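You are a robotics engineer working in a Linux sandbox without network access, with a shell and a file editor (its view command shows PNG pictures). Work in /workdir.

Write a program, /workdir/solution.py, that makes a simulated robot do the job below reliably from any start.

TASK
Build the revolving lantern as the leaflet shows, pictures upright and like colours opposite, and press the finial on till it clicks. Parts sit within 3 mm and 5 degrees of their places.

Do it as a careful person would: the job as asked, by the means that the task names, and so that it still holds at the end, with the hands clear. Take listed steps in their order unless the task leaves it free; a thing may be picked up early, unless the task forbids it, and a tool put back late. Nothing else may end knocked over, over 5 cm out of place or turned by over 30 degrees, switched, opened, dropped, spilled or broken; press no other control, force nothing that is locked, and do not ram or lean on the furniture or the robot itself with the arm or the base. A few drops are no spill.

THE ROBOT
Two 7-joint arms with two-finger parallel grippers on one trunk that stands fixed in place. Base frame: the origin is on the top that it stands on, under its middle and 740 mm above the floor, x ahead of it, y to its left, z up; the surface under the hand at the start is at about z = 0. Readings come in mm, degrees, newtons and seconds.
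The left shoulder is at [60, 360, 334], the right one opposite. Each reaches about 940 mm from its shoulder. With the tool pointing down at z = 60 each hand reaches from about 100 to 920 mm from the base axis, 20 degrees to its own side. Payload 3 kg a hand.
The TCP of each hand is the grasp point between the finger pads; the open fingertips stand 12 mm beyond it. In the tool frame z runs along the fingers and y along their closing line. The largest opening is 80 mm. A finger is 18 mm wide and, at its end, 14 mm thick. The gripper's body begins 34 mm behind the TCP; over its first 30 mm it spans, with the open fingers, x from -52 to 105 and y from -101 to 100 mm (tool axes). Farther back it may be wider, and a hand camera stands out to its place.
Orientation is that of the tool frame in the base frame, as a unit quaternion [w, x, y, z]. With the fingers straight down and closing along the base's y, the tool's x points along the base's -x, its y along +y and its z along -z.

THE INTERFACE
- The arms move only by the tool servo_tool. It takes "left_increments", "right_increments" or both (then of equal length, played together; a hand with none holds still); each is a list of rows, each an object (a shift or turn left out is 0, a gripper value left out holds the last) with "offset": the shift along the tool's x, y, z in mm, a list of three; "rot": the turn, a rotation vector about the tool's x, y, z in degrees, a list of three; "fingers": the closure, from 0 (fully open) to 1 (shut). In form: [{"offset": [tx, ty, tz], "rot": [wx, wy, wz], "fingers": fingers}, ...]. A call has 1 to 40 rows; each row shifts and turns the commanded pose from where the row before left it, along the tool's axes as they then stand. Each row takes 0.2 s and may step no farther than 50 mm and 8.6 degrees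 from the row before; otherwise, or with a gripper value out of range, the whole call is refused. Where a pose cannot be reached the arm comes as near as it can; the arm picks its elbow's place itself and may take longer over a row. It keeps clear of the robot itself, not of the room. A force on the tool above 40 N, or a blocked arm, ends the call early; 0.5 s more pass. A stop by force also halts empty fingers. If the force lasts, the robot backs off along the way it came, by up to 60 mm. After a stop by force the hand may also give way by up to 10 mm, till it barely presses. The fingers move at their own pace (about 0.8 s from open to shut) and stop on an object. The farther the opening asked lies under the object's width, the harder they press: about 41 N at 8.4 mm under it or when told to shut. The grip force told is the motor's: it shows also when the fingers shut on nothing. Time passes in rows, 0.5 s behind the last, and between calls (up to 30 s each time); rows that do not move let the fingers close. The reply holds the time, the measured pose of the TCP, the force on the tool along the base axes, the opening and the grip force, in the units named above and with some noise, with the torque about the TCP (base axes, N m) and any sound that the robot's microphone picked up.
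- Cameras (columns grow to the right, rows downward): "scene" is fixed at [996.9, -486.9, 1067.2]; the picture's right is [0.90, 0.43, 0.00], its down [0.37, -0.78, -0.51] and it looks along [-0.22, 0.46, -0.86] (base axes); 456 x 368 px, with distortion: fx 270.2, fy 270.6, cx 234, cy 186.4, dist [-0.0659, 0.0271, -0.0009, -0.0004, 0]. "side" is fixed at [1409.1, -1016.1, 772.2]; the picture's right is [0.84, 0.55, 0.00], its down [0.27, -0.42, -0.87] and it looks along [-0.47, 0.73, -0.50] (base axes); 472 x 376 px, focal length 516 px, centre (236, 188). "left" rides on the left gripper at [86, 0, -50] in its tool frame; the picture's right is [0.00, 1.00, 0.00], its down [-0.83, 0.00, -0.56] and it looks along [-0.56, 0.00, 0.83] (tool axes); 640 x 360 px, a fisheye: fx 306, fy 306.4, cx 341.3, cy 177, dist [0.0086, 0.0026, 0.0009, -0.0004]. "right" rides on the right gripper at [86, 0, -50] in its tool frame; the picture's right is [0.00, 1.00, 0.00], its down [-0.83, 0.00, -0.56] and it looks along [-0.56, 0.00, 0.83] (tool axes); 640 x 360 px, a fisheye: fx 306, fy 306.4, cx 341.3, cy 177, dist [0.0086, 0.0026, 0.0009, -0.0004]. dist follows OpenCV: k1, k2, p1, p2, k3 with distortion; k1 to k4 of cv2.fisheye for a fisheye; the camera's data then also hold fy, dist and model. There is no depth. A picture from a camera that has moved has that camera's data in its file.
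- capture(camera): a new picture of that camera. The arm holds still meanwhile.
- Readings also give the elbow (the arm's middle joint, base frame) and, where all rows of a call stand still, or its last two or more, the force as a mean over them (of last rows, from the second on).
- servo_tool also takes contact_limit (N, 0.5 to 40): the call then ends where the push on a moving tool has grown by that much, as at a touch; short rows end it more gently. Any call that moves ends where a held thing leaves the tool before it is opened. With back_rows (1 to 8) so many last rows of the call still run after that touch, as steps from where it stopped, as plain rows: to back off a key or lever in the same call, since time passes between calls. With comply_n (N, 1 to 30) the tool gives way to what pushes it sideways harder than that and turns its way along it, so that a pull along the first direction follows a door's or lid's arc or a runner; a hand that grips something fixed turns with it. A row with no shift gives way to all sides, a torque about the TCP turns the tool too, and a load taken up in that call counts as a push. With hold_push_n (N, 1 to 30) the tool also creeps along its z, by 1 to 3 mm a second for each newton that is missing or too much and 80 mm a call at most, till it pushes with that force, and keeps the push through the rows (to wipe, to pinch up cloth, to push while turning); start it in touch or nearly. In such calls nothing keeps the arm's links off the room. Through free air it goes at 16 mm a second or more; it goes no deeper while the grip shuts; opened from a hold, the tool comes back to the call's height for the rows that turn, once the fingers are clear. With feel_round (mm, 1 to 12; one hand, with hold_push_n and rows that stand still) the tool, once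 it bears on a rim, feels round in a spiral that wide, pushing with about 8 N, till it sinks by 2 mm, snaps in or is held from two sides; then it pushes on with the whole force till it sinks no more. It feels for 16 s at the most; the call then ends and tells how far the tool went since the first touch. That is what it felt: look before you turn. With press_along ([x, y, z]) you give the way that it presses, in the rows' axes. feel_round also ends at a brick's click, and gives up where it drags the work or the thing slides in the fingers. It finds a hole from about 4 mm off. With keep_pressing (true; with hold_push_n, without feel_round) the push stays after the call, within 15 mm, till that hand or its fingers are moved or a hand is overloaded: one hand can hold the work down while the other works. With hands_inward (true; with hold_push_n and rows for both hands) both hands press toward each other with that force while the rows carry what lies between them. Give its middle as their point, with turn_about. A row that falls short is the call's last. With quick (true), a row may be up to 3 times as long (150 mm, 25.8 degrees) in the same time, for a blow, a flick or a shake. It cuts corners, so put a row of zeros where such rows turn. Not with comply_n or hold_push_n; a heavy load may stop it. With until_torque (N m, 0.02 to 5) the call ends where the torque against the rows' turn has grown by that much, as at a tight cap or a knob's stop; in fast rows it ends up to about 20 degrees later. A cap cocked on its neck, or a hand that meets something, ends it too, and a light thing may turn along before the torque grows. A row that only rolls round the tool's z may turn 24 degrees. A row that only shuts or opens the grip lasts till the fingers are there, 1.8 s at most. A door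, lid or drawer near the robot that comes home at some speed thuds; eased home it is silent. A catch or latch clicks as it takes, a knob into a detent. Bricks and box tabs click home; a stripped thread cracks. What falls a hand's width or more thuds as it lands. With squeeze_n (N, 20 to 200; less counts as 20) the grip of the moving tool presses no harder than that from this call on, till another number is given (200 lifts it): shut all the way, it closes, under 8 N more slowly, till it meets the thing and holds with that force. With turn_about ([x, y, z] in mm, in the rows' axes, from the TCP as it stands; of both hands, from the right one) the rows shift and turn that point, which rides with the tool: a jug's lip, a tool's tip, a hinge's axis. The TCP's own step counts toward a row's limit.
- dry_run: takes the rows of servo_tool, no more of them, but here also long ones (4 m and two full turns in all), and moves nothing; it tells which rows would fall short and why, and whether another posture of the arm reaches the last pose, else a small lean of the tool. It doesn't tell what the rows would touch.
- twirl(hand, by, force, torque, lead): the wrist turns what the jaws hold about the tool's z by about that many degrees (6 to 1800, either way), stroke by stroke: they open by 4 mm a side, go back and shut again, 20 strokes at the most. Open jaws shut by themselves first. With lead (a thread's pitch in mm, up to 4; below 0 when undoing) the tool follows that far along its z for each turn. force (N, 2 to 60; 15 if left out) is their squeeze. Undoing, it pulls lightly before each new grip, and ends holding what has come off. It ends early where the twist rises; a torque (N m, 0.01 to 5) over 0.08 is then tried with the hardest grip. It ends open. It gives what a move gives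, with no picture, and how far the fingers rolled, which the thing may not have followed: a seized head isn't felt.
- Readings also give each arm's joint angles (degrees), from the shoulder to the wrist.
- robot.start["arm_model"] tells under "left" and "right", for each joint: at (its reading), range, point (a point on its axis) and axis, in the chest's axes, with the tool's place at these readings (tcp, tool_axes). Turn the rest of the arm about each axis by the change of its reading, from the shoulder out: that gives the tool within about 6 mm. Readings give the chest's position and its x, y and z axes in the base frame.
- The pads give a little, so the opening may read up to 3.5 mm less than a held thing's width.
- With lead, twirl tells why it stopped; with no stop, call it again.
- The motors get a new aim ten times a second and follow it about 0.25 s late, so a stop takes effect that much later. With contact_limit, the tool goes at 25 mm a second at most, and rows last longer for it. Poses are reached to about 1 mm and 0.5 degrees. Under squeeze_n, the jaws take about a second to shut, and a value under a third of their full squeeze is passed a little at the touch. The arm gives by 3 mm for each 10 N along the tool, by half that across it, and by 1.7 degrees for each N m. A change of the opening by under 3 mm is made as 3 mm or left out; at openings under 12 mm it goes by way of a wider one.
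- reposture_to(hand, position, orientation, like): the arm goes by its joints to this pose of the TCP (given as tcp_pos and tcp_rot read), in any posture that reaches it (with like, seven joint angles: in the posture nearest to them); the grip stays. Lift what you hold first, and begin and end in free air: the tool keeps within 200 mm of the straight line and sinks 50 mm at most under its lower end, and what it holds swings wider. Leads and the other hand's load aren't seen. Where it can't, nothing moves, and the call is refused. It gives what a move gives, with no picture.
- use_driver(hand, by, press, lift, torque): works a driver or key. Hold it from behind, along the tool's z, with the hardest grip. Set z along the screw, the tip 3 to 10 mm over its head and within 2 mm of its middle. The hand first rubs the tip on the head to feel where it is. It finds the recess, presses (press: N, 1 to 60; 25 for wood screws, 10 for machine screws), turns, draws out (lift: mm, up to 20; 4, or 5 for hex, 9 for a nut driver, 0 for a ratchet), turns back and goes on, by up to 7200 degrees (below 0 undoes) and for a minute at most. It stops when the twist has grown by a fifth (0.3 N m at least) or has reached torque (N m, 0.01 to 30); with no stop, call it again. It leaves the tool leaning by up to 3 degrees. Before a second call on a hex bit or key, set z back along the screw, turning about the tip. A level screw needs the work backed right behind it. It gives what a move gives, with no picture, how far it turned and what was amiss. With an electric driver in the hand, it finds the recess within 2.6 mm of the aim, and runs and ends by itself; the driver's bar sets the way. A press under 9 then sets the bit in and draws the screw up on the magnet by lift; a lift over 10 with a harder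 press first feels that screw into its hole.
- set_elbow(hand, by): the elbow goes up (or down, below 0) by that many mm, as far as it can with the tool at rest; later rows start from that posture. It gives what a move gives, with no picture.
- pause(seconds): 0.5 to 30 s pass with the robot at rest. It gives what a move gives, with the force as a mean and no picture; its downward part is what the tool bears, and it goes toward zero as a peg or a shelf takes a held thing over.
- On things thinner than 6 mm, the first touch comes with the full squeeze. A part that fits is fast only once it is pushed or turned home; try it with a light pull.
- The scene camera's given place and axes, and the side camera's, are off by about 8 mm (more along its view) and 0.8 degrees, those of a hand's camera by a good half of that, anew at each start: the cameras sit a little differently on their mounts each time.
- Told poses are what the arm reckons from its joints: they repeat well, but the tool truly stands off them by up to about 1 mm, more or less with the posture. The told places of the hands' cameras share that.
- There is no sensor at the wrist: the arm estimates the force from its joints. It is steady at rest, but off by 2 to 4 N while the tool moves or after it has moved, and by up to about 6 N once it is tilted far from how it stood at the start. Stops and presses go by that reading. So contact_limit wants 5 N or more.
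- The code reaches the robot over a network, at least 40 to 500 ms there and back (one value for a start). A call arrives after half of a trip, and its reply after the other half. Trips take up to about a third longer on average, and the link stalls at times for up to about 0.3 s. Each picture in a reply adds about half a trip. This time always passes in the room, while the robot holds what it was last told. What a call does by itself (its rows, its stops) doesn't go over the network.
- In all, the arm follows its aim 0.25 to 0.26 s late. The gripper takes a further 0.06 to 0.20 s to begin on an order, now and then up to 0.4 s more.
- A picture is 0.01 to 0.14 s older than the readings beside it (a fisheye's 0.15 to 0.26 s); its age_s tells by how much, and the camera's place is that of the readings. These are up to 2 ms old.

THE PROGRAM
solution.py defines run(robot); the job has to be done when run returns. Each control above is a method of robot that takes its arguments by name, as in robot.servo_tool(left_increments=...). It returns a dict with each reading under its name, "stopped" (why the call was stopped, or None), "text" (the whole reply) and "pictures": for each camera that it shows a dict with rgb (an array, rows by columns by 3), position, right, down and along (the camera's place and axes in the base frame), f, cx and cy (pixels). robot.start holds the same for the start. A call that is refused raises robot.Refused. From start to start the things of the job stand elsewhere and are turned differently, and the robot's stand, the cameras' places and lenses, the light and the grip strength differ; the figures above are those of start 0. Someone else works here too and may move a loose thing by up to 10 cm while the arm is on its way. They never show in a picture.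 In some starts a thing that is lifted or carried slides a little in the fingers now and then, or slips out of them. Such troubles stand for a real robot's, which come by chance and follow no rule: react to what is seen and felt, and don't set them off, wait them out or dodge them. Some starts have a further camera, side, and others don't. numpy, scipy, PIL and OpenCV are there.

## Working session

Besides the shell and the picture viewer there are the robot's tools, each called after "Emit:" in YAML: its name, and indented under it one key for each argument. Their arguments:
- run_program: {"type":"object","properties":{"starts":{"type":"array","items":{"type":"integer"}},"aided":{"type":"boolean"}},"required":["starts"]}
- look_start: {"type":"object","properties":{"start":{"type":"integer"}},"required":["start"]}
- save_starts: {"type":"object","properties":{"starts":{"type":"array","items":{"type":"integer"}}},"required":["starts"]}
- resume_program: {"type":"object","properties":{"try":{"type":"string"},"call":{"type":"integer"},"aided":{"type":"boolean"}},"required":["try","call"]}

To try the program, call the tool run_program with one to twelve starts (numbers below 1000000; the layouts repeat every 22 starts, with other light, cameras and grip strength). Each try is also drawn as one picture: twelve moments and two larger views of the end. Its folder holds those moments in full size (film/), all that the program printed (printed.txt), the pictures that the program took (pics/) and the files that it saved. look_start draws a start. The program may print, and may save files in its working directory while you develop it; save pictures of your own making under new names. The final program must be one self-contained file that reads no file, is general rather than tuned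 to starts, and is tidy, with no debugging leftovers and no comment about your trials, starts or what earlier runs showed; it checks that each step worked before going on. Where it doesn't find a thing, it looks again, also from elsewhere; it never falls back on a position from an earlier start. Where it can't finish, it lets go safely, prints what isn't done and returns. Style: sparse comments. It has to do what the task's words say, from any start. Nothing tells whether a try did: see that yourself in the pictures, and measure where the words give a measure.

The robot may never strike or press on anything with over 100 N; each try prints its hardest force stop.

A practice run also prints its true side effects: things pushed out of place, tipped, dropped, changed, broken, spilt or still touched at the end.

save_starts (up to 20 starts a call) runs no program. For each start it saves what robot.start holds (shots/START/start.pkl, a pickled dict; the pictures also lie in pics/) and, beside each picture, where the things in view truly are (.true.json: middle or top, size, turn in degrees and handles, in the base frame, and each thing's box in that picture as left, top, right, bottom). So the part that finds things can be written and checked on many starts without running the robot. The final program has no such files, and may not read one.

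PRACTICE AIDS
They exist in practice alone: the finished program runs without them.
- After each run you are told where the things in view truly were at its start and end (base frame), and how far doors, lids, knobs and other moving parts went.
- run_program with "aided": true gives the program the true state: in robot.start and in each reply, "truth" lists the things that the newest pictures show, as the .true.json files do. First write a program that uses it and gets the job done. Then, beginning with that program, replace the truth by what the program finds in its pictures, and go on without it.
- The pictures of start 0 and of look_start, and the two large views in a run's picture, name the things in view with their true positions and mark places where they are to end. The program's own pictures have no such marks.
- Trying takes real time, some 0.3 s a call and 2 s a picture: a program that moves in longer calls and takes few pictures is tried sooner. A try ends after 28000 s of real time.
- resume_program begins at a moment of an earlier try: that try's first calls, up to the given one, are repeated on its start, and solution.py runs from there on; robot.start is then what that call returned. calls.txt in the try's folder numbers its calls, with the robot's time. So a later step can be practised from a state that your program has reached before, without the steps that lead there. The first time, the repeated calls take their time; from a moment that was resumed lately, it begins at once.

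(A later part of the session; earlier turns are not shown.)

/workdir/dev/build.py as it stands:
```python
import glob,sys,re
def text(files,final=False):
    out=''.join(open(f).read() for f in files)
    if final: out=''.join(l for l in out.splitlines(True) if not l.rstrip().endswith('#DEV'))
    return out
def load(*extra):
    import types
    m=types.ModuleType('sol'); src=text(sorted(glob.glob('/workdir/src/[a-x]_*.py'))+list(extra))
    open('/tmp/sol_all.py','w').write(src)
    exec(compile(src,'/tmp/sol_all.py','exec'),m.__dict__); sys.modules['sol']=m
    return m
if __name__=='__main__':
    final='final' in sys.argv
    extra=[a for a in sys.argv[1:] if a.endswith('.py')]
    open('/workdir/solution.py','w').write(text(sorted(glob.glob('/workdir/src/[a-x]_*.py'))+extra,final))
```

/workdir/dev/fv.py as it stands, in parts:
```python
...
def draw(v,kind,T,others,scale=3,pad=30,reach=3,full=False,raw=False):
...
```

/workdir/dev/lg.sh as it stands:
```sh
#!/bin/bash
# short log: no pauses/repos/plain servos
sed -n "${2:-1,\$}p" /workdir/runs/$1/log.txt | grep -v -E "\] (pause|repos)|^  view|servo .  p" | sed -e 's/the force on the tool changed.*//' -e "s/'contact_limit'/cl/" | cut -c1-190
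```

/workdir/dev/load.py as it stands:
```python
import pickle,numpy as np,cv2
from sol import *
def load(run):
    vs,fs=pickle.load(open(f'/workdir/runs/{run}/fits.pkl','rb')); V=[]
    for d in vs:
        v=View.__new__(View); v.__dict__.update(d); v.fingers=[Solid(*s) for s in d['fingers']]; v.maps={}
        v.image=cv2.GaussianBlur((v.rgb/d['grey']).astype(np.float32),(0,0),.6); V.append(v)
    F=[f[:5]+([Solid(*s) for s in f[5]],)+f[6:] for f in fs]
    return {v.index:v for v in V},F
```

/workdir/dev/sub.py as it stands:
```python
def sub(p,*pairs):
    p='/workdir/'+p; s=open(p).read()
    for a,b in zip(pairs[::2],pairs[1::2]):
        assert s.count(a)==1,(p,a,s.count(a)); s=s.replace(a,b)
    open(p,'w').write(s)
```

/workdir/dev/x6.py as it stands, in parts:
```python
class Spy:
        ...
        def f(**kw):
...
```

```bash
cd /workdir; bash dev/lg.sh 047_start55 1655,1790 | grep -v -E "fit .* (roof|lantern)" | cut -c1-170; echo; bash dev/lg.sh 047_start42 1706,1754 | cut -c1-170
```

```text
== roof0 call 591 t 870.9
PLANS [('finial', 'r', 0, 0.0)]
   carry option right [330.   0.] 0.4821566815749402 0.9879375066972611 0.8571509762586887 [ 760.   -171.02] -90.00000000000001
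   carry option left [90.  0.] 0.1636471031848944 0.3203672338100292 0.2743441021224511 [556.35  53.65] 135.0
ROUTE left 25 1
TROUBLE the right arm finds no clear way
PLANS [('finial', 'r', 0, 0.0)]
   carry option right [330.   0.] 0.14464700447248208 0.9849738481882169 0.8538155840475677 [ 760.   -171.02] -90.00000000000001
   carry option left [90.  0.] 0.16257669530256066 0.32836189591057113 0.20903397330530854 [545.51  67.78] -59.99999999999999
TROUBLE the right arm finds no clear way
PLANS [('finial', 'r', 0, 0.0)]
   carry option right [330.   0.] 0.04339410134174463 0.9847658126205794 0.851355568334785 [ 762.32 -171.32] -105.00000000000001
   carry option left [90.  0.] 0.16257669530256066 0.32800487272269147 0.20903299985430826 [545.51  67.78] -59.99999999999999
ROUTE right 25 1
ROUTE left 25 4
  fit 876 finial v[144] share 0.70 d[ 1.18  0.02  0.   -0.    0.   -2.31] at [585.58  98.12  13.59] yaw 8.0 lean 109.0
  [614 930.5] servo l {cl: 8} p[570.7  95.9  13.3] F[0.4 1.1 2. ] M[-0.13  0.17  0.21] g42.2  
ROUTE left 25 4
  [626 950.6] servo l {cl: 5} p[553.9  54.7  13.4] F[-0.5 -0.8  0.2] M[0.16 0.01 0.22] g30.4 stopped in row 7 (left hand): 
  fit 877 finial v[145] share 0.20 d[-0.22 -3.74 -0.    0.   -0.   11.34] at [570.08  54.04  13.59] yaw -18.7 lean 109.0
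  fit 878 finial v[145] share 0.59 d[  1.65   2.14   0.    -0.    -0.   -32.47] at [550.93  66.77  13.59] yaw 117.5 lean 109.0
PLANS [('finial', 'r', 0, 0.0)]
   carry option right [195. -10.] 0.6918659687703766 0.7405940385470035 0.6823133208979016 [ 764.49 -202.22] -120.00000000000001
   carry option left [ 0. 10.] 0.7688796577891744 0.942815599232049 0.2803669434204302 [542.22  55.51] 29.999999999999993
ROUTE left 25 3
ROUTE right 25 3
  fit 879 finial v[146] share 0.89 d[-0.35 -0.37  0.    0.   -0.   -1.38] at [550.63  67.    13.59] yaw 116.1 lean 109.0
  [643 982.1] servo r {cl: 8} p[554.9  58.   13.6] F[ 0.  -0.2  0.2] M[-0.09  0.06  0.22] g42.6  
ROUTE right 25 5
  [653 999.2] servo r {cl: 5} p[ 758.7 -210.6   13.6] F[-1.5 -0.3  1.4] M[ 0.04 -0.04  0.1 ] g19.4 stopped in row 8 (right hand): 
  fit 880 finial v[147] share 0.88 d[ 5.2   0.82  0.   -0.   -0.    1.36] at [ 760.06 -200.73   13.59] yaw 76.4 lean 109.0
  fit 881 finial v[147] share 0.57 d[ 6.88 -0.53 -0.    0.    0.    2.79] at [ 756.81 -214.22   13.59] yaw -102.2 lean 109.0
PLANS [('finial', 'r', 0, 0.59)]
JOB finial right 0 0.59 tilt 70
ROUTE right 25 2
  fit 882 finial v[148] share 0.85 d[-0.5   0.   -0.   -0.   -0.   -0.42] at [ 760.24 -200.26   13.59] yaw 75.9 lean 109.0
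  [664 1012.9] servo r {cl: 8} p[ 757.  -213.8   17. ] F[-0.2 -0.1  0.7] M[-0.17  0.12  0.24] g42.2  
ROUTE right 25 3
NOTE posture [ -0.  -1.   1.   1.   5.   3. -24.]
TROUBLE the finial slipped out of the fingers
ROUTE right 25 1
ROUTE right 25 1
  fit 883 finial v[149, 150, 151] share 0.09 d[ 3.27  7.48 -0.   -0.    0.   -3.1 ] at [701.85   7.02 187.24] yaw -6.6 lean 2.9
  fit 884 finial v[149, 150, 151] share 0.77 d[ 1.25 -1.9  -0.    0.    0.    5.05] at [ 742.13 -259.22   13.59] yaw -69.9 lean 109.0
  fit 885 finial v[149, 150, 151] share 0.30 d[ 0.83  1.07 -0.    0.    0.   18.22] at [ 731.79 -237.76   13.59] yaw 123.2 lean 109.0
  fit 886 finial v[149, 150, 151] share 0.38 d[  2.39   1.17   0.    -0.    -0.   -12.79] at [ 818.5  -297.88   13.59] yaw 2.2 lean 109.0
  fit 887 finial v[149, 150, 151] share 0.39 d[ -0.22   2.3   -0.    -0.    -0.   -14.81] at [ 794.01 -296.42   13.59] yaw -179.8 lean 109.0
  fit 888 finial v[149, 150, 151] share 0.40 d[ 1.5  -0.46 -0.    0.    0.    2.19] at [ 744.1  -295.32   13.59] yaw 167.2 lean 109.0
  fit 889 finial v[149, 150, 151] share 0.43 d[ 2.4  -3.44 -0.    0.    0.   13.29] at [ 766.81 -294.87   13.59] yaw -1.7 lean 109.0
PLANS [('finial', 'r', 0, 0.0)]
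   carry option right [180.   0.] 0.9805427383701643 0.7759472450087108 0.5303636161286316 [ 792.32 -171.32] -105.00000000000001

== roof0 call 615 t 878.1
PLANS [('finial', 'r', 0, 0.0)]
   carry option left [75. 40.] 0.3075366196468017 0.46240703887057416 0.2777078269397574 [571.32  62.32] -15.000000000000002
ROUTE right 25 1
ROUTE left 25 2
  fit 896 finial v[145] share 0.68 d[ 0.93 -0.65 -0.    0.    0.   -0.02] at [894.87 235.66  13.59] yaw 62.1 lean 109.0
  [627 900.1] servo l {cl: 8} p[883.1 226.2  16.5] F[ 0.7 -2.2 -1.8] M[0.28 0.09 0.45] g42.1  
TROUBLE the finial was missed
ROUTE left 25 1
ROUTE left 25 1
  fit 897 finial v[147, 148] share 0.09 d[-10.15  -3.84  -0.     0.    -0.     0.62] at [742.75  10.52 174.75] yaw -0.7 lean 0.6
  fit 898 finial v[146, 147, 148] share 0.23 d[  2.85   2.3   -0.    -0.     0.   -23.84] at [957.21 384.38  13.59] yaw 81.2 lean 109.0
  fit 899 finial v[146, 147, 148] share 0.17 d[-3.72  0.05 -0.   -0.   -0.   -6.92] at [957.12 357.43  13.59] yaw -81.9 lean 109.0
  fit 900 finial v[146, 147, 148] share 0.30 d[ 4.4  -2.56 -0.    0.    0.   22.36] at [957.63  88.34  13.59] yaw -82.6 lean 109.0
  fit 901 finial v[146, 147, 148] share 0.21 d[-0.97  1.1  -0.    0.   -0.   10.58] at [956.95 110.99  13.59] yaw 85.6 lean 109.0
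  fit 902 finial v[146, 147, 148] share 0.18 d[ 2.13 -2.58 -0.    0.    0.   23.95] at [957.31 264.18  13.59] yaw -81.0 lean 109.0
  fit 903 finial v[146, 147, 148] share 0.19 d[-1.92  0.82  0.    0.   -0.    5.02] at [957.79 289.87  13.59] yaw 80.0 lean 109.0
  fit 904 finial v[146, 147, 148] share 0.21 d[  3.4    2.33  -0.    -0.     0.   -23.08] at [957.26 327.87  13.59] yaw 81.9 lean 109.0
  fit 905 finial v[146, 147, 148] share 0.17 d[-0.77 -0.87  0.   -0.   -0.   -5.24] at [957.5  304.56  13.59] yaw -80.2 lean 109.0
  fit 906 finial v[146, 147, 148] share 0.18 d[  3.15   2.7   -0.    -0.     0.   -23.23] at [957.58 222.2   13.59] yaw 81.8 lean 109.0
  fit 907 finial v[146, 147, 148] share 0.19 d[-0.61 -1.3  -0.    0.   -0.   -4.69] at [957.96 198.85  13.59] yaw -79.7 lean 109.0
  fit 908 finial v[146, 147, 148] share 0.22 d[ 2.21 -0.1   0.    0.   -0.    1.22] at [917.88 174.24  13.59] yaw 136.2 lean 109.0
  fit 909 finial v[146, 147, 148] share 0.59 d[ 0.6  -2.45  0.    0.   -0.   31.48] at [938.57 164.06  13.59] yaw -13.5 lean 109.0
PLANS [('finial', 'r', 0, 0.0)]
TROUBLE the finial is out of reach
```

```bash
cd /workdir; bash dev/lg.sh 047_start55 1817,2180 | awk '/fit .* (roof|lantern)/{next} /fit .* finial/{n++; k=$4$5; if($0~/share/){match($0,/share [0-9.]+/); s=substr($0,RSTART+6,4)+0; if(k!=pk){if(b)print b; b=$0;bs=s;pk=k}else if(s>bs){b=$0;bs=s}}; next} {if(b){print b;b="";pk=""}; print}' | grep -v -E "NOTE press|ROUTE" | sed -E 's/ +/ /g; s/M\[[^]]*\]//' | cut -c1-150
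```

```text
JOB finial right 0 0.61 tilt 65
 fit 893 finial v[154] share 0.86 d[-0.17 -0.09 -0. 0. -0. 0.56] at [ 792.67 -170.1 13.59] yaw 75.7 lean 109.0
 [710 1085.3] servo r {cl: 8} p[ 789.3 -182.8 16. ] F[-0.4 0.1 1.6]  g41.8 
NOTE witness 0.1 [154.54 154.54 260.46]
 fit 904 finial v[155, 156] share 0.67 d[-4.02 0.31 1.83 -0.01 -0.52 0. ] at [704.68 -1.99 226.02] yaw -22.2 lean 0.5
NOTE slid [ 3.3 -1. 2.9]
 fit 917 finial v[157, 158] share 0.70 d[-3.89 -0.01 -1.16 0. -0.57 -0. ] at [706.14 -4.64 203.57] yaw -22.2 lean 0.6
 [728 1113.8] servo r {cl: 7} p[695.6 -0.7 198.7] F[-1.3 0.2 0.6]  g19.8 stopped in row 5 (right hand): 
 fit 933 finial v[159, 160] share 0.49 d[ 2.55 0.57 2.36 -0.01 -1.55 -0.02] at [706.27 -4.67 190.78] yaw -22.2 lean 1.8
 SHORT finial 3.763588920883535 [0.17 0.26]
 [733 1118.4] servo r {cl: 40} p[695.4 -0.8 198.6] F[-1.7 0.1 9.1]  g19.8 
 [734 1119.4] servo r {cl: 40} p[695.3 -0.9 198.5] F[-1.1 0. 15.9]  g19.8 
 [735 1120.4] servo r {cl: 40} p[695.4 -0.8 198.4] F[-1.7 -0.1 22.8]  g19.8 
 [736 1121.5] servo r {cl: 40} p[695.3 -0.7 198.3] F[-1.7 -0.3 29.7]  g19.8 
 [737 1122.5] servo r {cl: 40} p[695.3 -0.6 198.2] F[-2.6 -1. 36.6]  g19.8 
 [738 1123.6] servo r {cl: 40} p[695.4 -0.3 198.7] F[-2.5 1.7 4.6]  g19.8 stopped in row 2 (right hand): the force on the tool passed its limit at 44 
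 [740 1126.0] servo r {cl: 7} p[694.9 -1.1 198.7] F[-1.3 0.6 0. ]  g19.8 stopped in row 3 (right hand): 
 fit 945 finial v[161, 162] share 0.53 d[-2.55 -0.15 -3.48 0. 1. 0.01] at [703.07 -3.53 189.5 ] yaw -22.4 lean 0.8
 SHORT finial 3.1791848849732673 [1.05 1.32]
 [745 1130.4] servo r {cl: 40} p[695.1 -0.8 198.4] F[-2.4 -0.2 10.8]  g19.8 
 [746 1131.4] servo r {cl: 40} p[695.2 -0.4 198.4] F[-2.8 -0.6 15.6]  g19.8 
 [747 1132.4] servo r {cl: 40} p[695.3 -0.4 198.3] F[-3.5 -1. 25.2]  g19.8 
 [748 1133.5] servo r {cl: 40} p[695. -0.5 198.2] F[-2.2 -0.9 29.1]  g19.8 
 [749 1134.5] servo r {cl: 40} p[695. -0.4 198.1] F[-2.2 -1.2 35.9]  g19.8 
 [750 1135.4] servo r {cl: 40} p[695.1 -0.2 198.6] F[-1.9 1.7 4.3]  g19.8 stopped in row 2 (right hand): the force on the tool passed its limit at 42 
TROUBLE the finial does not go into its place
 [759 1154.5] servo r {cl: 5} p[ 789.3 -180.9 15.8] F[-0.1 -0.5 1.2]  g19.8 stopped in row 7 (right hand): 
PLANS [('finial', 'r', 0, 0.44)]
JOB finial right 0 0.44 tilt 65
TRUTH base [701.0, -3.0] 82.0 0:-1/0 1:+0/0 2:+0/0 3:-1/0
 fit 950 finial v[163] share 0.88 d[-1.76 -1.22 -0. 0. 0. 0.93] at [ 791.79 -168.06 13.59] yaw 76.6 lean 109.0
 [767 1163.6] servo r {cl: 8} p[ 788.7 -181.5 15.3] F[-0.2 -0.6 0.8]  g41.8 
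NOTE witness 0.26 [-179.41 179.41 92.35]
NOTE posture [ 7. -0. -7. 0. -1. -0. 0.]
 fit 961 finial v[164, 165] share 0.57 d[-0.06 -0.41 -0.28 0.01 3.23 -0. ] at [702.6 -6.39 224.54] yaw 96.7 lean 3.4
 fit 975 finial v[166, 167] share 0.56 d[-3.75 0.11 2.9 -0. -0.87 -0. ] at [699.63 6.86 205.67] yaw 96.7 lean 0.8
 [787 1191.3] servo r {cl: 7} p[701.6 -3.6 205.9] F[1.1 0.2 1.6]  g19.8 stopped in row 4 (right hand): 
 fit 989 finial v[168, 169] share 0.43 d[-1.69 -0.06 2.97 0. -3.77 -0. ] at [701.03 6.37 194.77] yaw 96.7 lean 3.8
 SHORT finial 6.115243183499246 [0.42 2.11]
 [793 1197.2] servo r {cl: 7} p[701.9 -6. 205.6] F[0.4 0.6 2.1]  g19.8 stopped in row 3 (right hand): 
 fit 1002 finial v[170, 171] share 0.49 d[-4.78 -0.12 -0.2 0. -3.77 -0. ] at [701.29 3.5 194.04] yaw 96.6 lean 4.1
 SHORT finial 5.812218622674635 [ 0.58 -0.07]
 [799 1203.0] servo r {cl: 7} p[702.5 -5.8 205.6] F[1.2 0.2 1.8]  g19.8 stopped in row 3 (right hand): 
 fit 1016 finial v[172, 173] share 0.44 d[-4.35 0.11 0.02 -0. -4.56 -0. ] at [701.9 3.88 193.82] yaw 96.7 lean 4.5
NOTE slid [-0.4 3.1 0.5]
 SHORT finial 5.77880541159783 [1.01 2.22]
 [804 1207.4] servo r {cl: 40} p[702.6 -5.8 205.6] F[ 0.6 0.2 10.9]  g19.8 
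 [805 1208.4] servo r {cl: 40} p[703. -5.6 205.6] F[-0.7 -0.1 16.5]  g19.8 
 [806 1209.5] servo r {cl: 40} p[703.5 -5.9 205.5] F[-1.5 0.8 21.5]  g19.8 
 [807 1210.6] servo r {cl: 40} p[702.9 -5.1 200.5] F[ 0.7 2.2 19.5]  g20.1 
 [808 1211.6] servo r {cl: 40} p[703.5 -4.6 199.3] F[ 0.3 2.2 22.8]  g20.1 
 [809 1212.6] servo r {cl: 40} p[704. -4.3 198.9] F[-0.7 1.1 27.9]  g20.1 
 [810 1213.6] servo r {cl: 40} p[703.9 -4.8 198.7] F[-0.9 1.5 30.8]  g20.1 
 [811 1214.7] servo r {cl: 40} p[703.9 -4.9 198.4] F[-1.6 1.4 36.1]  g20.1 
 [814 1218.8] servo r {cl: 7} p[701.9 -7.3 199.5] F[0.5 0.1 4.8]  g20.1 
TRUTH base [702.0, -3.0] 82.0 0:+0/0 1:+0/0 2:+0/0 3:-1/0
 fit 1033 finial v[174, 175] share 0.26 d[-0.24 0.05 3.39 -0. 1.04 -0. ] at [701.01 4.16 193.37] yaw 96.5 lean 1.2
NOTE slid [-0.4 3. 6.4]
 SHORT finial 6.35094094640894 [0.34 3.55]
 [819 1223.9] servo r {cl: 7} p[701. -9.5 199.4] F[ 0.6 -0.3 0.8]  g20.1 stopped in row 4 (right hand): 
TRUTH base [702.0, -3.0] 82.0 0:+0/0 1:+0/1 2:+0/1 3:+0/1
 fit 1045 finial v[176, 177] share 0.28 d[ 0.65 -0. 0.1 -0. 0.73 0. ] at [700.32 2.32 192.69] yaw 96.6 lean 0.4
 SHORT finial 5.552185691806216 [-0.79 4.66]
 [824 1228.3] servo r {cl: 40} p[701.5 -9.2 199.2] F[-0.4 0.2 9.4]  g20.1 
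 [825 1229.3] servo r {cl: 40} p[701.5 -8.8 199.1] F[-0.2 0.3 12.9]  g20.1 
 [826 1230.3] servo r {cl: 40} p[701.8 -8.5 199. ] F[-1.4 -0.2 18.3]  g20.1 
 [827 1231.3] servo r {cl: 40} p[701.9 -8.4 198.9] F[-2.4 -0.7 23.8]  g20.1 
 [828 1232.4] servo r {cl: 40} p[702.5 -8.3 198.8] F[-3.8 -1. 29.8]  g20.1 
 [829 1233.4] servo r {cl: 40} p[702.9 -8.3 198.7] F[-4.3 -1.1 34.8]  g20.1 
 [830 1234.7] servo r {cl: 40} p[703. -8.4 199. ] F[-0.8 -1.6 5.4]  g19.8 stopped in row 2 (right hand): the force on the tool passed its limit at 40 
TROUBLE the finial does not go into its place
 [841 1253.5] servo r {cl: 5} p[ 790.4 -177.7 25.1] F[ 0.6 -0.5 1.9]  g19.8 stopped in row 6 (right hand): 
PLANS [('finial', 'r', 0, 0.36)]
JOB finial right 0 0.36 tilt 65
TRUTH base [702.0, -3.0] 82.0 0:+0/0 1:+0/0 2:+0/0 3:+0/0
 fit 1049 finial v[178] share 0.34 d[-4.98 0.48 -0. -0. -0. 1.06] at [ 793.25 -163.29 13.59] yaw 77.7 lean 109.0
TROUBLE the finial is not where it was
```

```bash
cd /workdir/dev; cat fv.py; cat ../src/f_fit.py
```

```text
import build,sys
build.load()
from load import *
from meas import sheet
def draw(v,kind,T,others,scale=3,pad=30,reach=3,full=False,raw=False):
    im=cv2.resize(v.rgb[:,:,::-1],None,fx=scale,fy=scale,interpolation=cv2.INTER_CUBIC)
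    P,px,n,pa=visible_outline(v,placed(T,LOOKS[kind] if isinstance(kind,str) else [Solid(*s) for s in kind]),others)
    if len(P) and not raw:
        off,sure=trace(v,px,n,pa,reach)
        for p,o,s in zip(px,off,sure):
            c=(0,255,0) if s>.4 and abs(o)<1 else (0,255,255) if s>.4 else (255,0,255)
            cv2.circle(im,tuple(np.rint(((p+.5)*scale-.5)*4).astype(int)),4,c,-1,cv2.LINE_AA,2)
    if not full:
        if not len(P): px=v.project(T[:3,3])[None]
        a=np.maximum(px.min(0)-pad,0)*scale; b=(px.max(0)+pad)*scale
        im=im[int(a[1]):int(b[1]),int(a[0]):int(b[0])]
    return np.ascontiguousarray(im[::-1,::-1])
if __name__=='__main__':
    V,F=load(sys.argv[1]); ims=[]; scale=3
    for a in sys.argv[2:]:
        if a[0]=='x': scale=float(a[1:]); continue
        if a[0]=='v': im=np.ascontiguousarray(cv2.resize(V[int(a[1:])].rgb[::-1,::-1,::-1],None,fx=scale,fy=scale,interpolation=cv2.INTER_CUBIC))
        else:
            f=F[int(a.rstrip('r'))]; im=draw(V[f[0][-1]],f[1] if f[1] in SHAPES else f[8],f[3],f[5],scale,raw=a[-1]=='r')
        cv2.putText(im,a,(3,14),0,.5,(255,0,0),2); ims.append(im)
    sheet(ims,W=1600)


# ---------------------------------------------------------------- fitting outlines

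def edges(solid, eye, step):
    """Points and directions along the lines that can form a solid's outline from the eye."""
    half, e, lines = solid.half, apply(inv(solid.pose), eye), []

    def line(middle, axis):
        n = int(np.sqrt(24 * half[axis] / step))
        t = (np.arange(n)[:, None] + .5) / max(n, 1) * 2 - 1
        lines.append((middle + t * half * np.eye(3)[axis], np.tile(np.eye(3)[axis], (n, 1))))

    def ring(middle, u, v, r):
        n = int(np.clip(12 * np.sqrt(r / step), 12, 90))
        c, s = circle(1, n).T[:, :, None]
        lines.append((middle + r * (c * u + s * v), c * v - s * u))

    if solid.paint == 'line':
        line(np.zeros(3), half.argmax())
    elif solid.form == 'box':
        for axis, a, b in itertools.product(range(3), (-1, 1), (-1, 1)):
            corner = np.insert([a, b], axis, 0) * half
            if (corner * (e - corner) > 0).sum() in (1, 1 + (solid.paint == 'lacquer')):
                line(corner, axis)
    elif solid.form == 'rod':
        for z in (-half[2], half[2]):
            ring(z * UP, *np.eye(3)[:2], half[0])
        spread = np.arccos(min(1, half[0] / np.hypot(*e[:2])))
        for a in np.arctan2(e[1], e[0]) + np.array([-spread, spread]):
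            line(half * [np.cos(a), np.sin(a), 0], 2)
    else:
        u, k = unit(np.cross(e, [.3, .5, .8])), half[0]**2 / (e @ e)
        ring(k * e, u, np.cross(unit(e), u), half[0] * np.sqrt(1 - k))
    points, directions = (np.vstack(x) for x in zip(*lines or [(np.zeros((0, 3)),) * 2]))
    return apply(solid.pose, points), directions @ solid.pose[:3, :3].T


def paints_hit(solids, eye, rays):
    """Distances to the solids, and the paint that each ray meets; lacquer shows none at a grazing angle."""
    hits = cast(solids, eye, rays)
    first = np.where(np.isfinite(hits.min(0)), hits.argmin(0), -1)
    seen = np.array([s.paint or '' for s in solids] + [''])[first]
    for i in set(first[seen == 'lacquer']):
        s, at = solids[i], np.flatnonzero(first == i)
        face = (np.abs(apply(inv(s.pose), eye + rays[at] * hits[i, at, None])) - s.half).argmax(1)
        seen[at[(np.abs(dot(rays[at], s.pose[:3, :3].T[face])) < .36) & (s.form == 'box')]] = ''
    return hits, seen


def visible_outline(view, own, others):
    """Where a part's paints should end in a view: points, pixels, outward normals and paints."""
    step = max(1., np.linalg.norm(own[0].pose[:3, 3] - view.eye) / 100)
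    pieces = [edges(s, view.eye, step) + (s.paint,) for s in own if s.paint not in (None, 'vague')]
    points, directions = (np.vstack([p[i] for p in pieces]) for i in (0, 1))
    paints = np.concatenate([[p[2]] * len(p[0]) for p in pieces])
    pixels = view.project(points)
    normals = unit(view.project(points + .1 * directions) - pixels) @ [[0, 1], [-1, 0]]
    keep = view.shows(pixels, 6)
    points, pixels, normals, paints = points[keep], pixels[keep], normals[keep], paints[keep]
    distance, sides = np.linalg.norm(points - view.eye, axis=1), []
    for side in (-1, 1):
        rays = view.rays(pixels + side * 1.2 * normals)
        hits, seen = paints_hit(own + view.fingers + others, view.eye, rays)
        sides.append((seen, hits.min(0) - distance, hits[len(own):].min(0) - distance))
    seen, depths, other_depths = np.array([s[0] for s in sides]), *np.array([s[1:] for s in sides]).swapaxes(0, 1)
    in_a, in_b = seen == paints
    inner, outer = np.where(in_a, depths, depths[::-1])
    keep = (in_a != in_b) & (np.abs(inner) < 12) & (outer > -6) & (seen != 'vague').all(0)
    keep |= (paints == 'line') & (np.abs(depths) < 3).all(0) & (np.abs(np.minimum(depths, 9).sum(0)) < 1)
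    keep &= other_depths.min(0) > -4
    return points[keep], pixels[keep], (normals * np.where(in_a, 1, -1)[:, None])[keep], paints[keep]


def trace(view, pixels, normals, paints, reach):
    """How far outward from the pixels each paint ends, or a dark line runs, in the picture, and how surely."""
    steps = np.arange(-reach - 2, reach + 2.1, .5)
    lines = pixels[:, None] + steps[:, None] * normals[:, None]
    sideways = normals[:, None] @ [[0, 1], [-1, 0]]
    colours = np.mean([view.read(view.image, lines + k * sideways) for k in (-1, 0, 1)], 0)
    steep = np.linalg.norm(colours[:, 2:] - colours[:, :-2], axis=2)[:, 2:-2]
    green = colours[paints == 'line', :, 1]
    steep[paints == 'line'] = np.maximum(np.minimum(green[:, :-6], green[:, 6:]) - green[:, 3:-3], 0)
    before, peak, after = steep[:, :-2], steep[:, 1:-1], steep[:, 2:]
    gate = np.ones_like(peak)
    for paint in set(paints) - {'line'}:
        like = likeness(paint, colours[paints == paint])
        gate[paints == paint] = like[:, :-8] * (1 - (0 if paint == 'paper' else .9) * like[:, 8:])
    sure = gate * ramp(peak, .01, .08) * ((peak >= before) & (peak > after))
    best = (sure * np.sqrt(peak) * np.exp(-.7 * (steps[4:-4] / reach)**2)).argmax(1)
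    at = np.arange(len(pixels)), best
    between = (before[at] - after[at]) / np.minimum(before[at] - 2 * peak[at] + after[at], -1e-6) / 4
    return steps[4:-4][best] + np.clip(between, -.25, .25), sure[at]


def leverage(T, points, gradients):
    """Change of the residuals with a small twist of the frame T."""
    g = gradients @ T[:3, :3]
    return np.hstack([g, np.radians(np.cross(apply(inv(T), points), g))])


def outline_terms(view, own, others, reach):
    points, pixels, normals, paints = visible_outline(view, own, others)
    if not len(points):
        return points, points, *np.zeros((3, 0))
    gradients = np.stack([dot(view.project(points + .1 * e) - pixels, normals) * 10 for e in np.eye(3)], 1)
    # From close by, the shapes are less exact than the pixels.
    grain = np.maximum(1, .4 * np.linalg.norm(gradients, axis=1))
    offsets, sure = trace(view, pixels, normals, paints, round(reach * np.median(grain)))
    return points, gradients / grain[:, None], offsets / grain, sure, paints != 'line'


def robust_solve(J, offsets, sure, prior, stiffness, reach):
    """The step that explains the offsets best; outliers count less and less."""
    x = np.zeros(J.shape[1])
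    for scale in np.geomspace(reach, max(.5, reach / 5), 8):
        w = sure / (1 + ((offsets - J @ x) / scale)**2)**2
        x = np.linalg.solve(J.T * w @ J + np.diag(stiffness), J.T * w @ offsets - stiffness * prior)
    return x


def fit(views, shape, T, spread, others, pivot=None, reaches=(8, 4, 2)):
    """The pose of a part that matches its outline in the views, and the share of it that is found there.

    spread tells how far the part may be off T, as shifts and turns in the frame pivot."""
    pivot = T if pivot is None else pivot
    # Beside the pose, each view has a width by which the paints spill over their edges.
    total, stiffness = np.zeros(6 + len(views)), 1 / np.r_[np.maximum(spread, 1e-3), [.4] * len(views)]**2
    for reach in reaches:
        frame = pivot @ twist(total[:6])
        terms = [outline_terms(v, placed(frame @ inv(pivot) @ T, shape), others, reach) for v in views]
        points, gradients, offsets, sure, spills = (np.concatenate(x) for x in zip(*terms))
        if len(points) < 6:
            return T, 0.
        counts = [len(t[0]) for t in terms]
        weights = np.minimum(1, 80 / np.repeat(counts, counts))
        J = np.c_[leverage(frame, points, gradients), np.repeat(np.eye(len(views)), counts, 0) * spills[:, None]]
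        offsets = offsets - J[:, 6:] @ total[6:]
        step = robust_solve(J, offsets, sure * weights, total, stiffness, reach)
        total += step
    share = weights @ (np.minimum(1, 2 * sure) * (np.abs(offsets - J @ step) < 1)) / max(weights.sum(), 20)
    return pivot @ twist(total[:6]) @ inv(pivot) @ T, float(share)
```

```bash
cd /workdir/dev; python fv.py 047_start55 904 917 933 961 975 989
```

```text
(no output)
```

View /workdir/view/v.png

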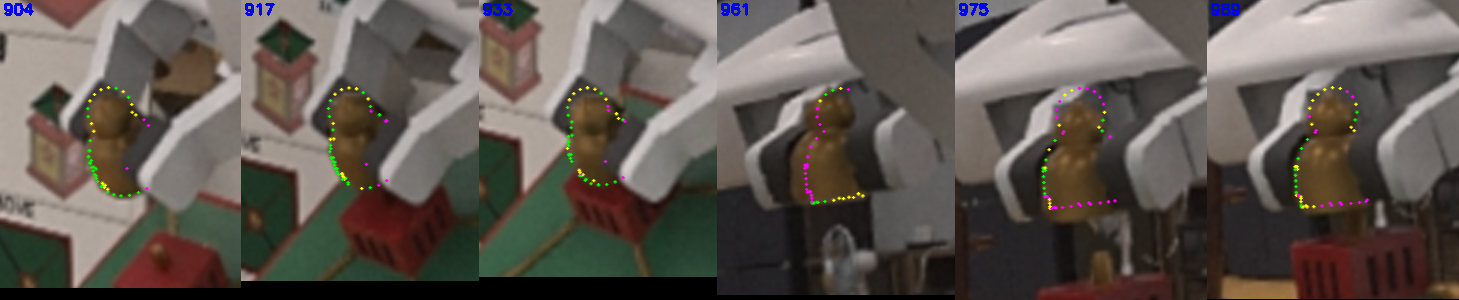

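```bash
cd /workdir/dev; python - <<'E'
from sub import sub
sub('dev/fv.py',"f=F[int(a.rstrip('r'))]; im=draw(V[f[0][-1]],","f=F[int(a.rstrip('ro'))]; im=draw(V[f[0][0 if 'o' in a else -1]],")
E
python fv.py 047_start55 x2 904o 917o 933o 961o 975o 989o; grep -E "fit (89[4-9]|90[0-9]|95[1-9]|96[0-9]) " ../runs/047_start55/log.txt | sed -E 's/ +/ /g' | cut -c1-120
```

```text
 fit 894 lantern v[155] share 0.39 d[ 3.71 -3.07 1.44 -0.06 0.02 0.35] at [705.13 -4.54 133.42] yaw -7.2 lean 0.1
 fit 895 lantern v[155] share 0.40 d[ 3.54 -3.1 1.49 -0.07 0.02 0.33] at [704.96 -4.56 133.47] yaw -7.3 lean 0.1
 fit 896 lantern v[156] share 0.59 d[-2.69 1.29 -1.08 -0.01 -0.04 -0. ] at [702.63 -2.92 132.35] yaw -7.3 lean 0.1
 fit 897 finial v[155, 156] share 0.50 d[-0.99 0.32 -0.74 -0.01 -0.09 0.01] at [701.27 -0.56 224.32] yaw -22.2 lean 0.3
 fit 898 finial v[155, 156] share 0.04 d[-0.45 0.03 -0.64 -0. 0.25 0. ] at [700.87 -0.71 199.75] yaw -22.2 lean 0.5
 fit 899 finial v[155, 156] share 0.03 d[ 0.7 -0.04 1.31 0. -0.62 -0. ] at [702.48 -1.47 201.98] yaw -22.2 lean 0.6
 fit 900 finial v[155, 156] share 0.02 d[-0.99 0.02 -0.54 -0. -0.34 0. ] at [701.46 -0.97 208.27] yaw -22.2 lean 0.4
 fit 901 finial v[155, 156] share 0.05 d[-1.47 -0.06 0.8 0. -1.69 -0. ] at [703.22 -1.79 212.29] yaw -22.2 lean 1.6
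 fit 902 finial v[155, 156] share 0.27 d[-8.24 -0.24 -0.9 0. -2.03 -0. ] at [704.4 -2.47 223.19] yaw -22.2 lean 1.9
 fit 903 finial v[155, 156] share 0.65 d[-7.5 0.29 -0.01 -0.01 -0.64 0. ] at [704.57 -1.96 225.96] yaw -22.2 lean 0.6
 fit 904 finial v[155, 156] share 0.67 d[-4.02 0.31 1.83 -0.01 -0.52 0. ] at [704.68 -1.99 226.02] yaw -22.2 lean 0.5
 fit 905 finial v[155, 156] share 0.66 d[-0.5 0.32 3.61 -0. -0.43 -0. ] at [704.74 -2.02 226.06] yaw -22.2 lean 0.4
 fit 906 finial v[155, 156] share 0.24 d[-1.87 -0.15 3.55 0. 0.98 0. ] at [704.93 -2.61 231.16] yaw -22.2 lean 1.2
 fit 907 finial v[155, 156] share 0.28 d[ 0.24 -0.16 4.51 0. 3.39 0. ] at [704.96 -2.64 232.58] yaw -22.2 lean 3.5
 fit 908 lantern v[157] share 0.23 d[-0.02 0.1 -0.13 -0.01 -0.01 0.04] at [705.12 -4.44 133.29] yaw -7.2 lean 0.0
 fit 909 lantern v[157] share 0.31 d[-1.49 0.82 0.41 -0. 0.01 0.29] at [703.75 -3.54 133.83] yaw -7.0 lean 0.0
 fit 951 lantern v[164] share 0.36 d[-2.59 6.79 1.08 -0.02 0.06 1.16] at [700.59 2.22 133.06] yaw -7.3 lean 0.1
 fit 952 lantern v[164] share 0.36 d[-2.74 1.77 1.15 -0.01 -0.02 1.2 ] at [699.7 -2.72 133.13] yaw -7.3 lean 0.0
 fit 953 lantern v[165] share 0.72 d[ 0.29 -3.94 1.27 0.09 0.02 -0.01] at [700.37 -1.73 134.33] yaw -7.3 lean 0.1
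 fit 954 finial v[164, 165] share 0.53 d[-0.25 -0.45 -0.18 0.01 -0.07 -0. ] at [702.54 -5.49 225.01] yaw 96.7 lean 0.1
 fit 955 finial v[164, 165] share 0.02 d[-0.71 0.11 -1.42 -0. 0.76 0. ] at [702.14 -6.98 201.85] yaw 96.7 lean 0.9
 fit 956 finial v[164, 165] share 0.02 d[-0.32 -0.02 0.5 0. -0.29 -0. ] at [702.01 -4.75 204.8 ] yaw 96.7 lean 0.2
 fit 957 finial v[164, 165] share 0.02 d[-0.58 0.03 -0.9 -0. 0.19 0. ] at [702.13 -6.17 209.58] yaw 96.7 lean 0.3
 fit 958 finial v[164, 165] share 0.02 d[-3.53 -0.03 0.03 0. -3.03 -0. ] at [701.8 -2.72 216.23] yaw 96.7 lean 2.9
 fit 959 finial v[164, 165] share 0.30 d[-7.56 -0.1 1.98 0. -3.95 -0. ] at [701.46 0.84 223.18] yaw 96.7 lean 3.8
 fit 960 finial v[164, 165] share 0.56 d[-6.07 -0.48 -0.08 0.01 -0.04 -0.01] at [702.29 -2.96 226.23] yaw 96.7 lean 0.1
 fit 961 finial v[164, 165] share 0.57 d[-0.06 -0.41 -0.28 0.01 3.23 -0. ] at [702.6 -6.39 224.54] yaw 96.7 lean 3.4
 fit 962 finial v[164, 165] share 0.56 d[ 3.68 -0.41 1.16 0.01 3.25 -0. ] at [702.6 -6.43 224.54] yaw 96.7 lean 3.4
 fit 963 finial v[164, 165] share 0.10 d[-0.68 0.1 3.68 0. 0.73 -0. ] at [701.57 -1.97 231.68] yaw 96.7 lean 0.9
 fit 964 finial v[164, 165] share 0.09 d[ 2.04 0.06 3.1 -0. 2.08 -0. ] at [701.79 -3.59 233.32] yaw 96.7 lean 2.2
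 fit 965 lantern v[166] share 0.15 d[ 0.35 -0.12 -0.18 0.01 0.01 0.02] at [700.92 2.06 132.88] yaw -7.3 lean 0.0
 fit 966 lantern v[166] share 0.19 d[ 0.94 -2.24 0.66 -0.01 -0. -0.18] at [701.23 -0.13 133.72] yaw -7.5 lean 0.0
 fit 967 lantern v[167] share 0.66 d[ 0. -3.89 1.57 0.08 0.01 -0.01] at [700.43 -1.81 134.44] yaw -7.3 lean 0.1
 fit 968 finial v[166, 167] share 0.47 d[-0.24 0.14 -0.1 -0.01 -0.07 0.01] at [700.1 2.52 203.67] yaw 96.7 lean 0.0
 fit 969 finial v[166, 167] share 0.12 d[-4.05 -0.12 1.81 0. -4.38 -0.01] at [699.67 8.58 182.88] yaw 96.7 lean 4.3
```

View /workdir/view/v.png

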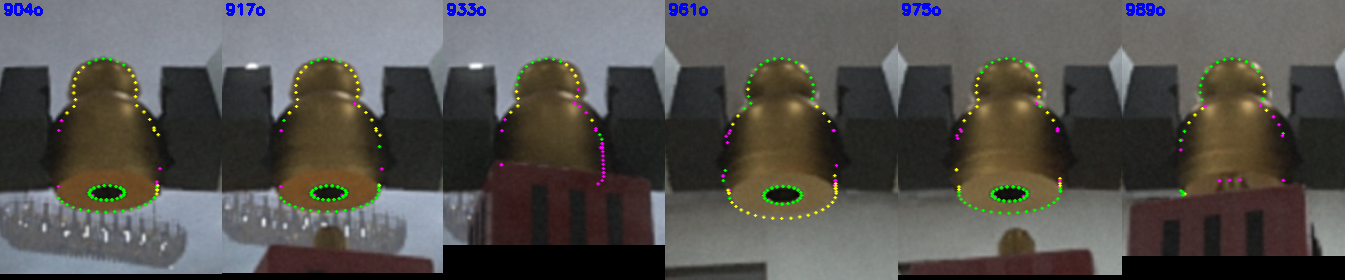

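```bash
cd /workdir/dev; python fv.py 047_start55 x1.2 895 909 952 966; grep -h -E "JOB finial" ../runs/02[0-6]*/log.txt ../runs/047*/log.txt | awk '{print $3,$7}' | sort | uniq -c; for r in ../runs/02[0-6]* ../runs/047*; do awk -v r=${r##*/} '/^JOB finial/{f=1;printf "\n%s: ",r} f&&/fit .* lantern v/{match($0,/share [0-9.]+/); printf "%s ",substr($0,RSTART+7,3)} f&&/SHORT/{printf "S%.1f ",$3}' $r/log.txt; done | cut -c1-150
```

```text
      5 left 65
      6 right 65
      4 right 70

020_start28: .72 .73 .58 .20 .20 .58 .35 .30 .63 S0.3 .29 .50 .46 
020_start29: .56 .60 .60 .22 .42 .58 .27 .30 .46 S0.7 .43 .50 .52 
020_start32: .34 .73 .50 .53 .55 .50 .58 .59 .50 S1.2 .66 .72 .51 
026_start38: .72 .71 .63 .60 .58 .60 .56 .74 .63 S1.2 .79 .78 .65 
026_start40: .45 .44 .56 .10 .10 .51 .06 .36 .58 S0.1 .31 .48 .49 
026_start43: .57 .61 .64 .30 .27 .60 .46 .60 .59 S1.2 .23 .66 .66 
026_start44: .41 .43 .48 .11 .25 .51 .44 .41 .46 S1.2 .25 .46 .47 
047_start36: .71 .72 .74 .29 .33 .75 .29 .54 .67 S2.0 .53 .50 .70 
047_start41: .52 .53 .69 .32 .30 .65 .23 .22 .75 S1.9 .32 .33 .75 S1.9 
047_start41: .41 .55 .64 .42 .49 .54 .55 .48 .47 S0.8 .29 .60 .82 
047_start52: .49 .50 .69 .08 .11 .71 .07 .14 .68 S1.1 .43 .49 .69 
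047_start55: 
047_start55: .39 .40 .59 .23 .31 .62 .02 .12 .74 S3.8 .02 .17 .62 S3.2 
047_start55: .36 .36 .72 .15 .19 .66 .03 .23 .52 S6.1 .26 .34 .58 S5.8 .25 .31 .55 S5.8 .15 .20 .61 S6.4 .17 .30 .57 S5.6 
047_start55: awk: fatal: cannot open file `../runs/021_start31/log.txt' for reading: No such file or directory
awk: fatal: cannot open file `../runs/022_start31/log.txt' for reading: No such file or directory
awk: fatal: cannot open file `../runs/023_start31/log.txt' for reading: No such file or directory
awk: fatal: cannot open file `../runs/024_start31/log.txt' for reading: No such file or directory
awk: fatal: cannot open file `../runs/025_start29/log.txt' for reading: No such file or directory
```

View /workdir/view/v.png

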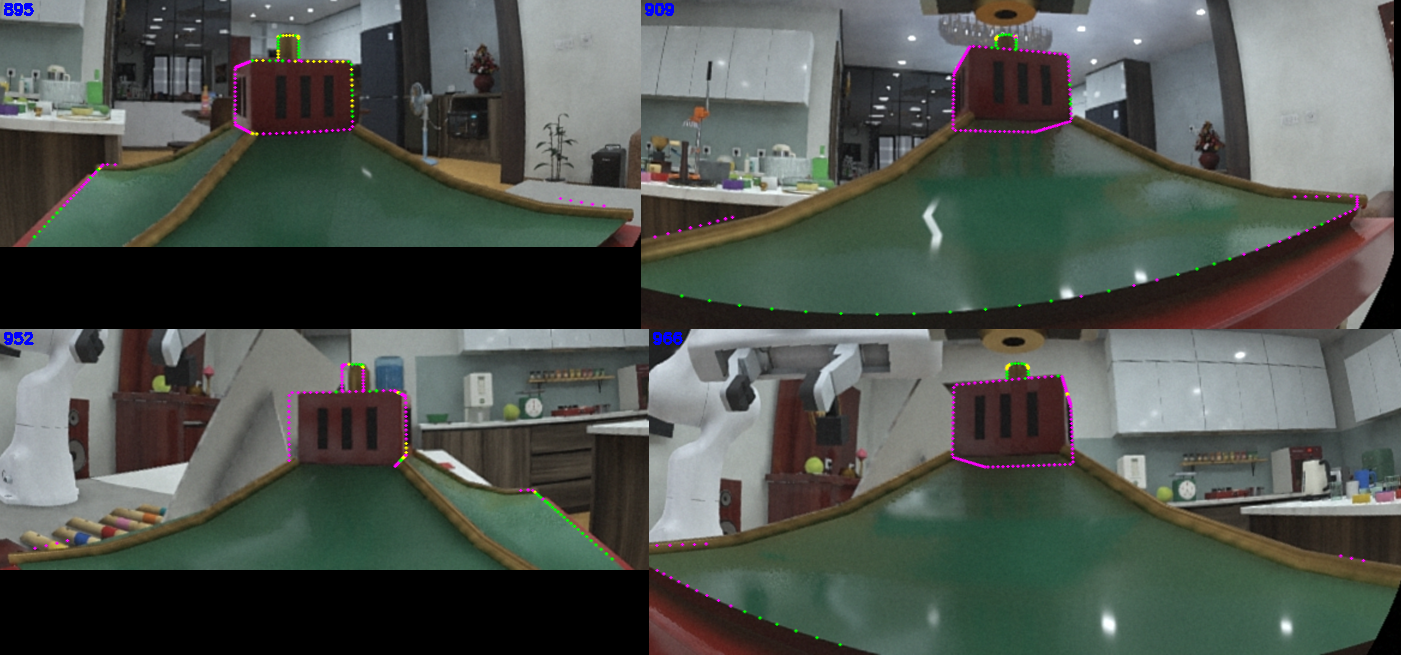

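```bash
cd /workdir/dev; cat ../src/d_view.py; cat load.py
```

```text
# ---------------------------------------------------------------- pictures

def ramp(x, start, end):
    return np.clip((x - start) / (end - start), 0, 1)


def likeness(paint, rgb):
    """How well colours, given relative to the table's grey, match a paint (0 to 1)."""
    r, g, b = np.moveaxis(np.maximum(rgb, .05), -1, 0)
    warm, blue, bright = np.log(r / g), np.log(b / g), np.maximum(r, g)
    if paint in ('red', 'lacquer'):
        return ramp(warm, .4, .75) * ramp(blue, -.35, -.2) * ramp(bright, .3, .45)
    if paint == 'green':
        return ramp(warm, -.15, -.35)
    if paint in ('wood', 'gold', 'fan'):
        return ramp(blue, -.1, -.22) * ramp(warm, 0, .08) * ramp(warm, .8, .55)
    if paint == 'cream':
        return ramp(bright, 1.15, 1.4) * ramp(blue, -.02, -.06) * ramp(warm, .2, .1)
    if paint == 'ivory':
        return ramp(blue, -.04, -.09) * ramp(warm, .18, .11) * ramp(bright, .5, .7)
    if paint == 'colour':
        return ramp(np.hypot(warm, blue), .2, .3)
    if paint == 'white':
        return ramp(np.minimum(g, b), .85, 1.3)
    if paint == 'dark':
        return ramp(bright, .95, .65)
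    if paint == 'black':
        return ramp(bright, .6, .35)
    if paint == 'print':
        return np.maximum(ramp(warm, .25, .4), ramp(blue, -.5, -.65))
    return ramp(np.hypot(warm, blue), .2, .1) * ramp(bright, .5, .7)


def finger_boxes(gap):
    return [s for y in (-1, 1) for s in (box(9.5, 8, -8, 13, 0, y * (gap / 2 + 7.5)),
                                         box(11, 14, -36, -8, 0, y * (gap / 2 + 15)))]


class View:
    """A picture from a hand's fisheye camera."""

    def __init__(self, picture, hand, tool, gap):
        self.hand, self.tool, self.rgb = hand, tool, picture['rgb']
        self.told = np.eye(4)
        self.told[:3, :3] = Rotation.from_matrix(
            np.array([picture['right'], picture['down'], picture['along']], float).T).as_matrix()
        self.told[:3, 3] = picture['position']
        self.pose = self.told
        self.focal = np.array([picture['f'], picture.get('fy', picture['f'])])
        self.centre = np.array([picture['cx'], picture['cy']])
        self.lens = np.r_[picture['dist'][3::-1], 1]
        self.size = np.array(self.rgb.shape[1::-1])
        self.fingers = placed(tool, finger_boxes(gap))
        self.image, self.maps = None, {}

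    @property
    def eye(self):
        return self.pose[:3, 3]

    def project(self, points):
        X = (points - self.eye) @ self.pose[:3, :3]
        r = np.hypot(X[..., 0], X[..., 1]) + 1e-9
        angle = np.minimum(np.arctan2(r, X[..., 2]), 1.5)
        return X[..., :2] * (angle * np.polyval(self.lens, angle**2) / r)[..., None] * self.focal + self.centre

    def local_rays(self, pixels):
        x = (pixels - self.centre) / self.focal
        angle = radius = np.linalg.norm(x, axis=-1) + 1e-9
        for _ in range(4):
            angle = radius / np.polyval(self.lens, angle**2)
        return np.concatenate([x * (np.sin(angle) / radius)[..., None], np.cos(angle)[..., None]], -1)

    def rays(self, pixels):
        return self.local_rays(pixels) @ self.pose[:3, :3].T

    def shows(self, pixels, margin=3):
        inside = ((pixels > margin) & (pixels < self.size - 1 - margin)).all(-1)
        return inside & (np.linalg.norm((pixels - self.centre) / self.focal, axis=-1) < 1.04)

    def sees(self, points, solids=(), slack=3.):
        distance = np.linalg.norm(points - self.eye, axis=1)
        first = cast(self.fingers + list(solids), self.eye, unit(points - self.eye)).min(0)
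        return self.shows(self.project(points)) & (first > distance - slack)

    def read(self, image, pixels):
        pixels = pixels.astype(np.float32)
        return cv2.remap(image, pixels[..., 0], pixels[..., 1], cv2.INTER_LINEAR, borderMode=cv2.BORDER_REPLICATE)

    def colours(self, points):
        return self.read(self.image, self.project(points)[None])[0]

    def balance(self, grey):
        """Scales the colours by the table's grey, or by the one given if too little of the table shows."""
        table = grid(np.arange(660, 930, 10), np.arange(-550, 450, 10), [0])
        pixels = self.project(table)
        seen = self.read(self.rgb, pixels[None])[0][self.sees(table)].astype(float)
        seen = seen[np.ptp(seen, axis=1) < .2 * seen.max(1)]
        if len(seen) > 150:
            grey = np.median(seen, 0)
        self.image = cv2.GaussianBlur((self.rgb / grey).astype(np.float32), (0, 0), .6)
        return grey

    def map(self, paint):
        if paint not in self.maps:
            self.maps[paint] = likeness(paint, self.image).astype(np.float32)
        return self.maps[paint]


def grid(*axes):
    return np.array(list(itertools.product(*axes)), float)
import pickle,numpy as np,cv2
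from sol import *
def load(run):
    vs,fs=pickle.load(open(f'/workdir/runs/{run}/fits.pkl','rb')); V=[]
    for d in vs:
        v=View.__new__(View); v.__dict__.update(d); v.fingers=[Solid(*s) for s in d['fingers']]; v.maps={}
        v.image=cv2.GaussianBlur((v.rgb/d['grey']).astype(np.float32),(0,0),.6); V.append(v)
    F=[f[:5]+([Solid(*s) for s in f[5]],)+f[6:] for f in fs]
    return {v.index:v for v in V},F
```

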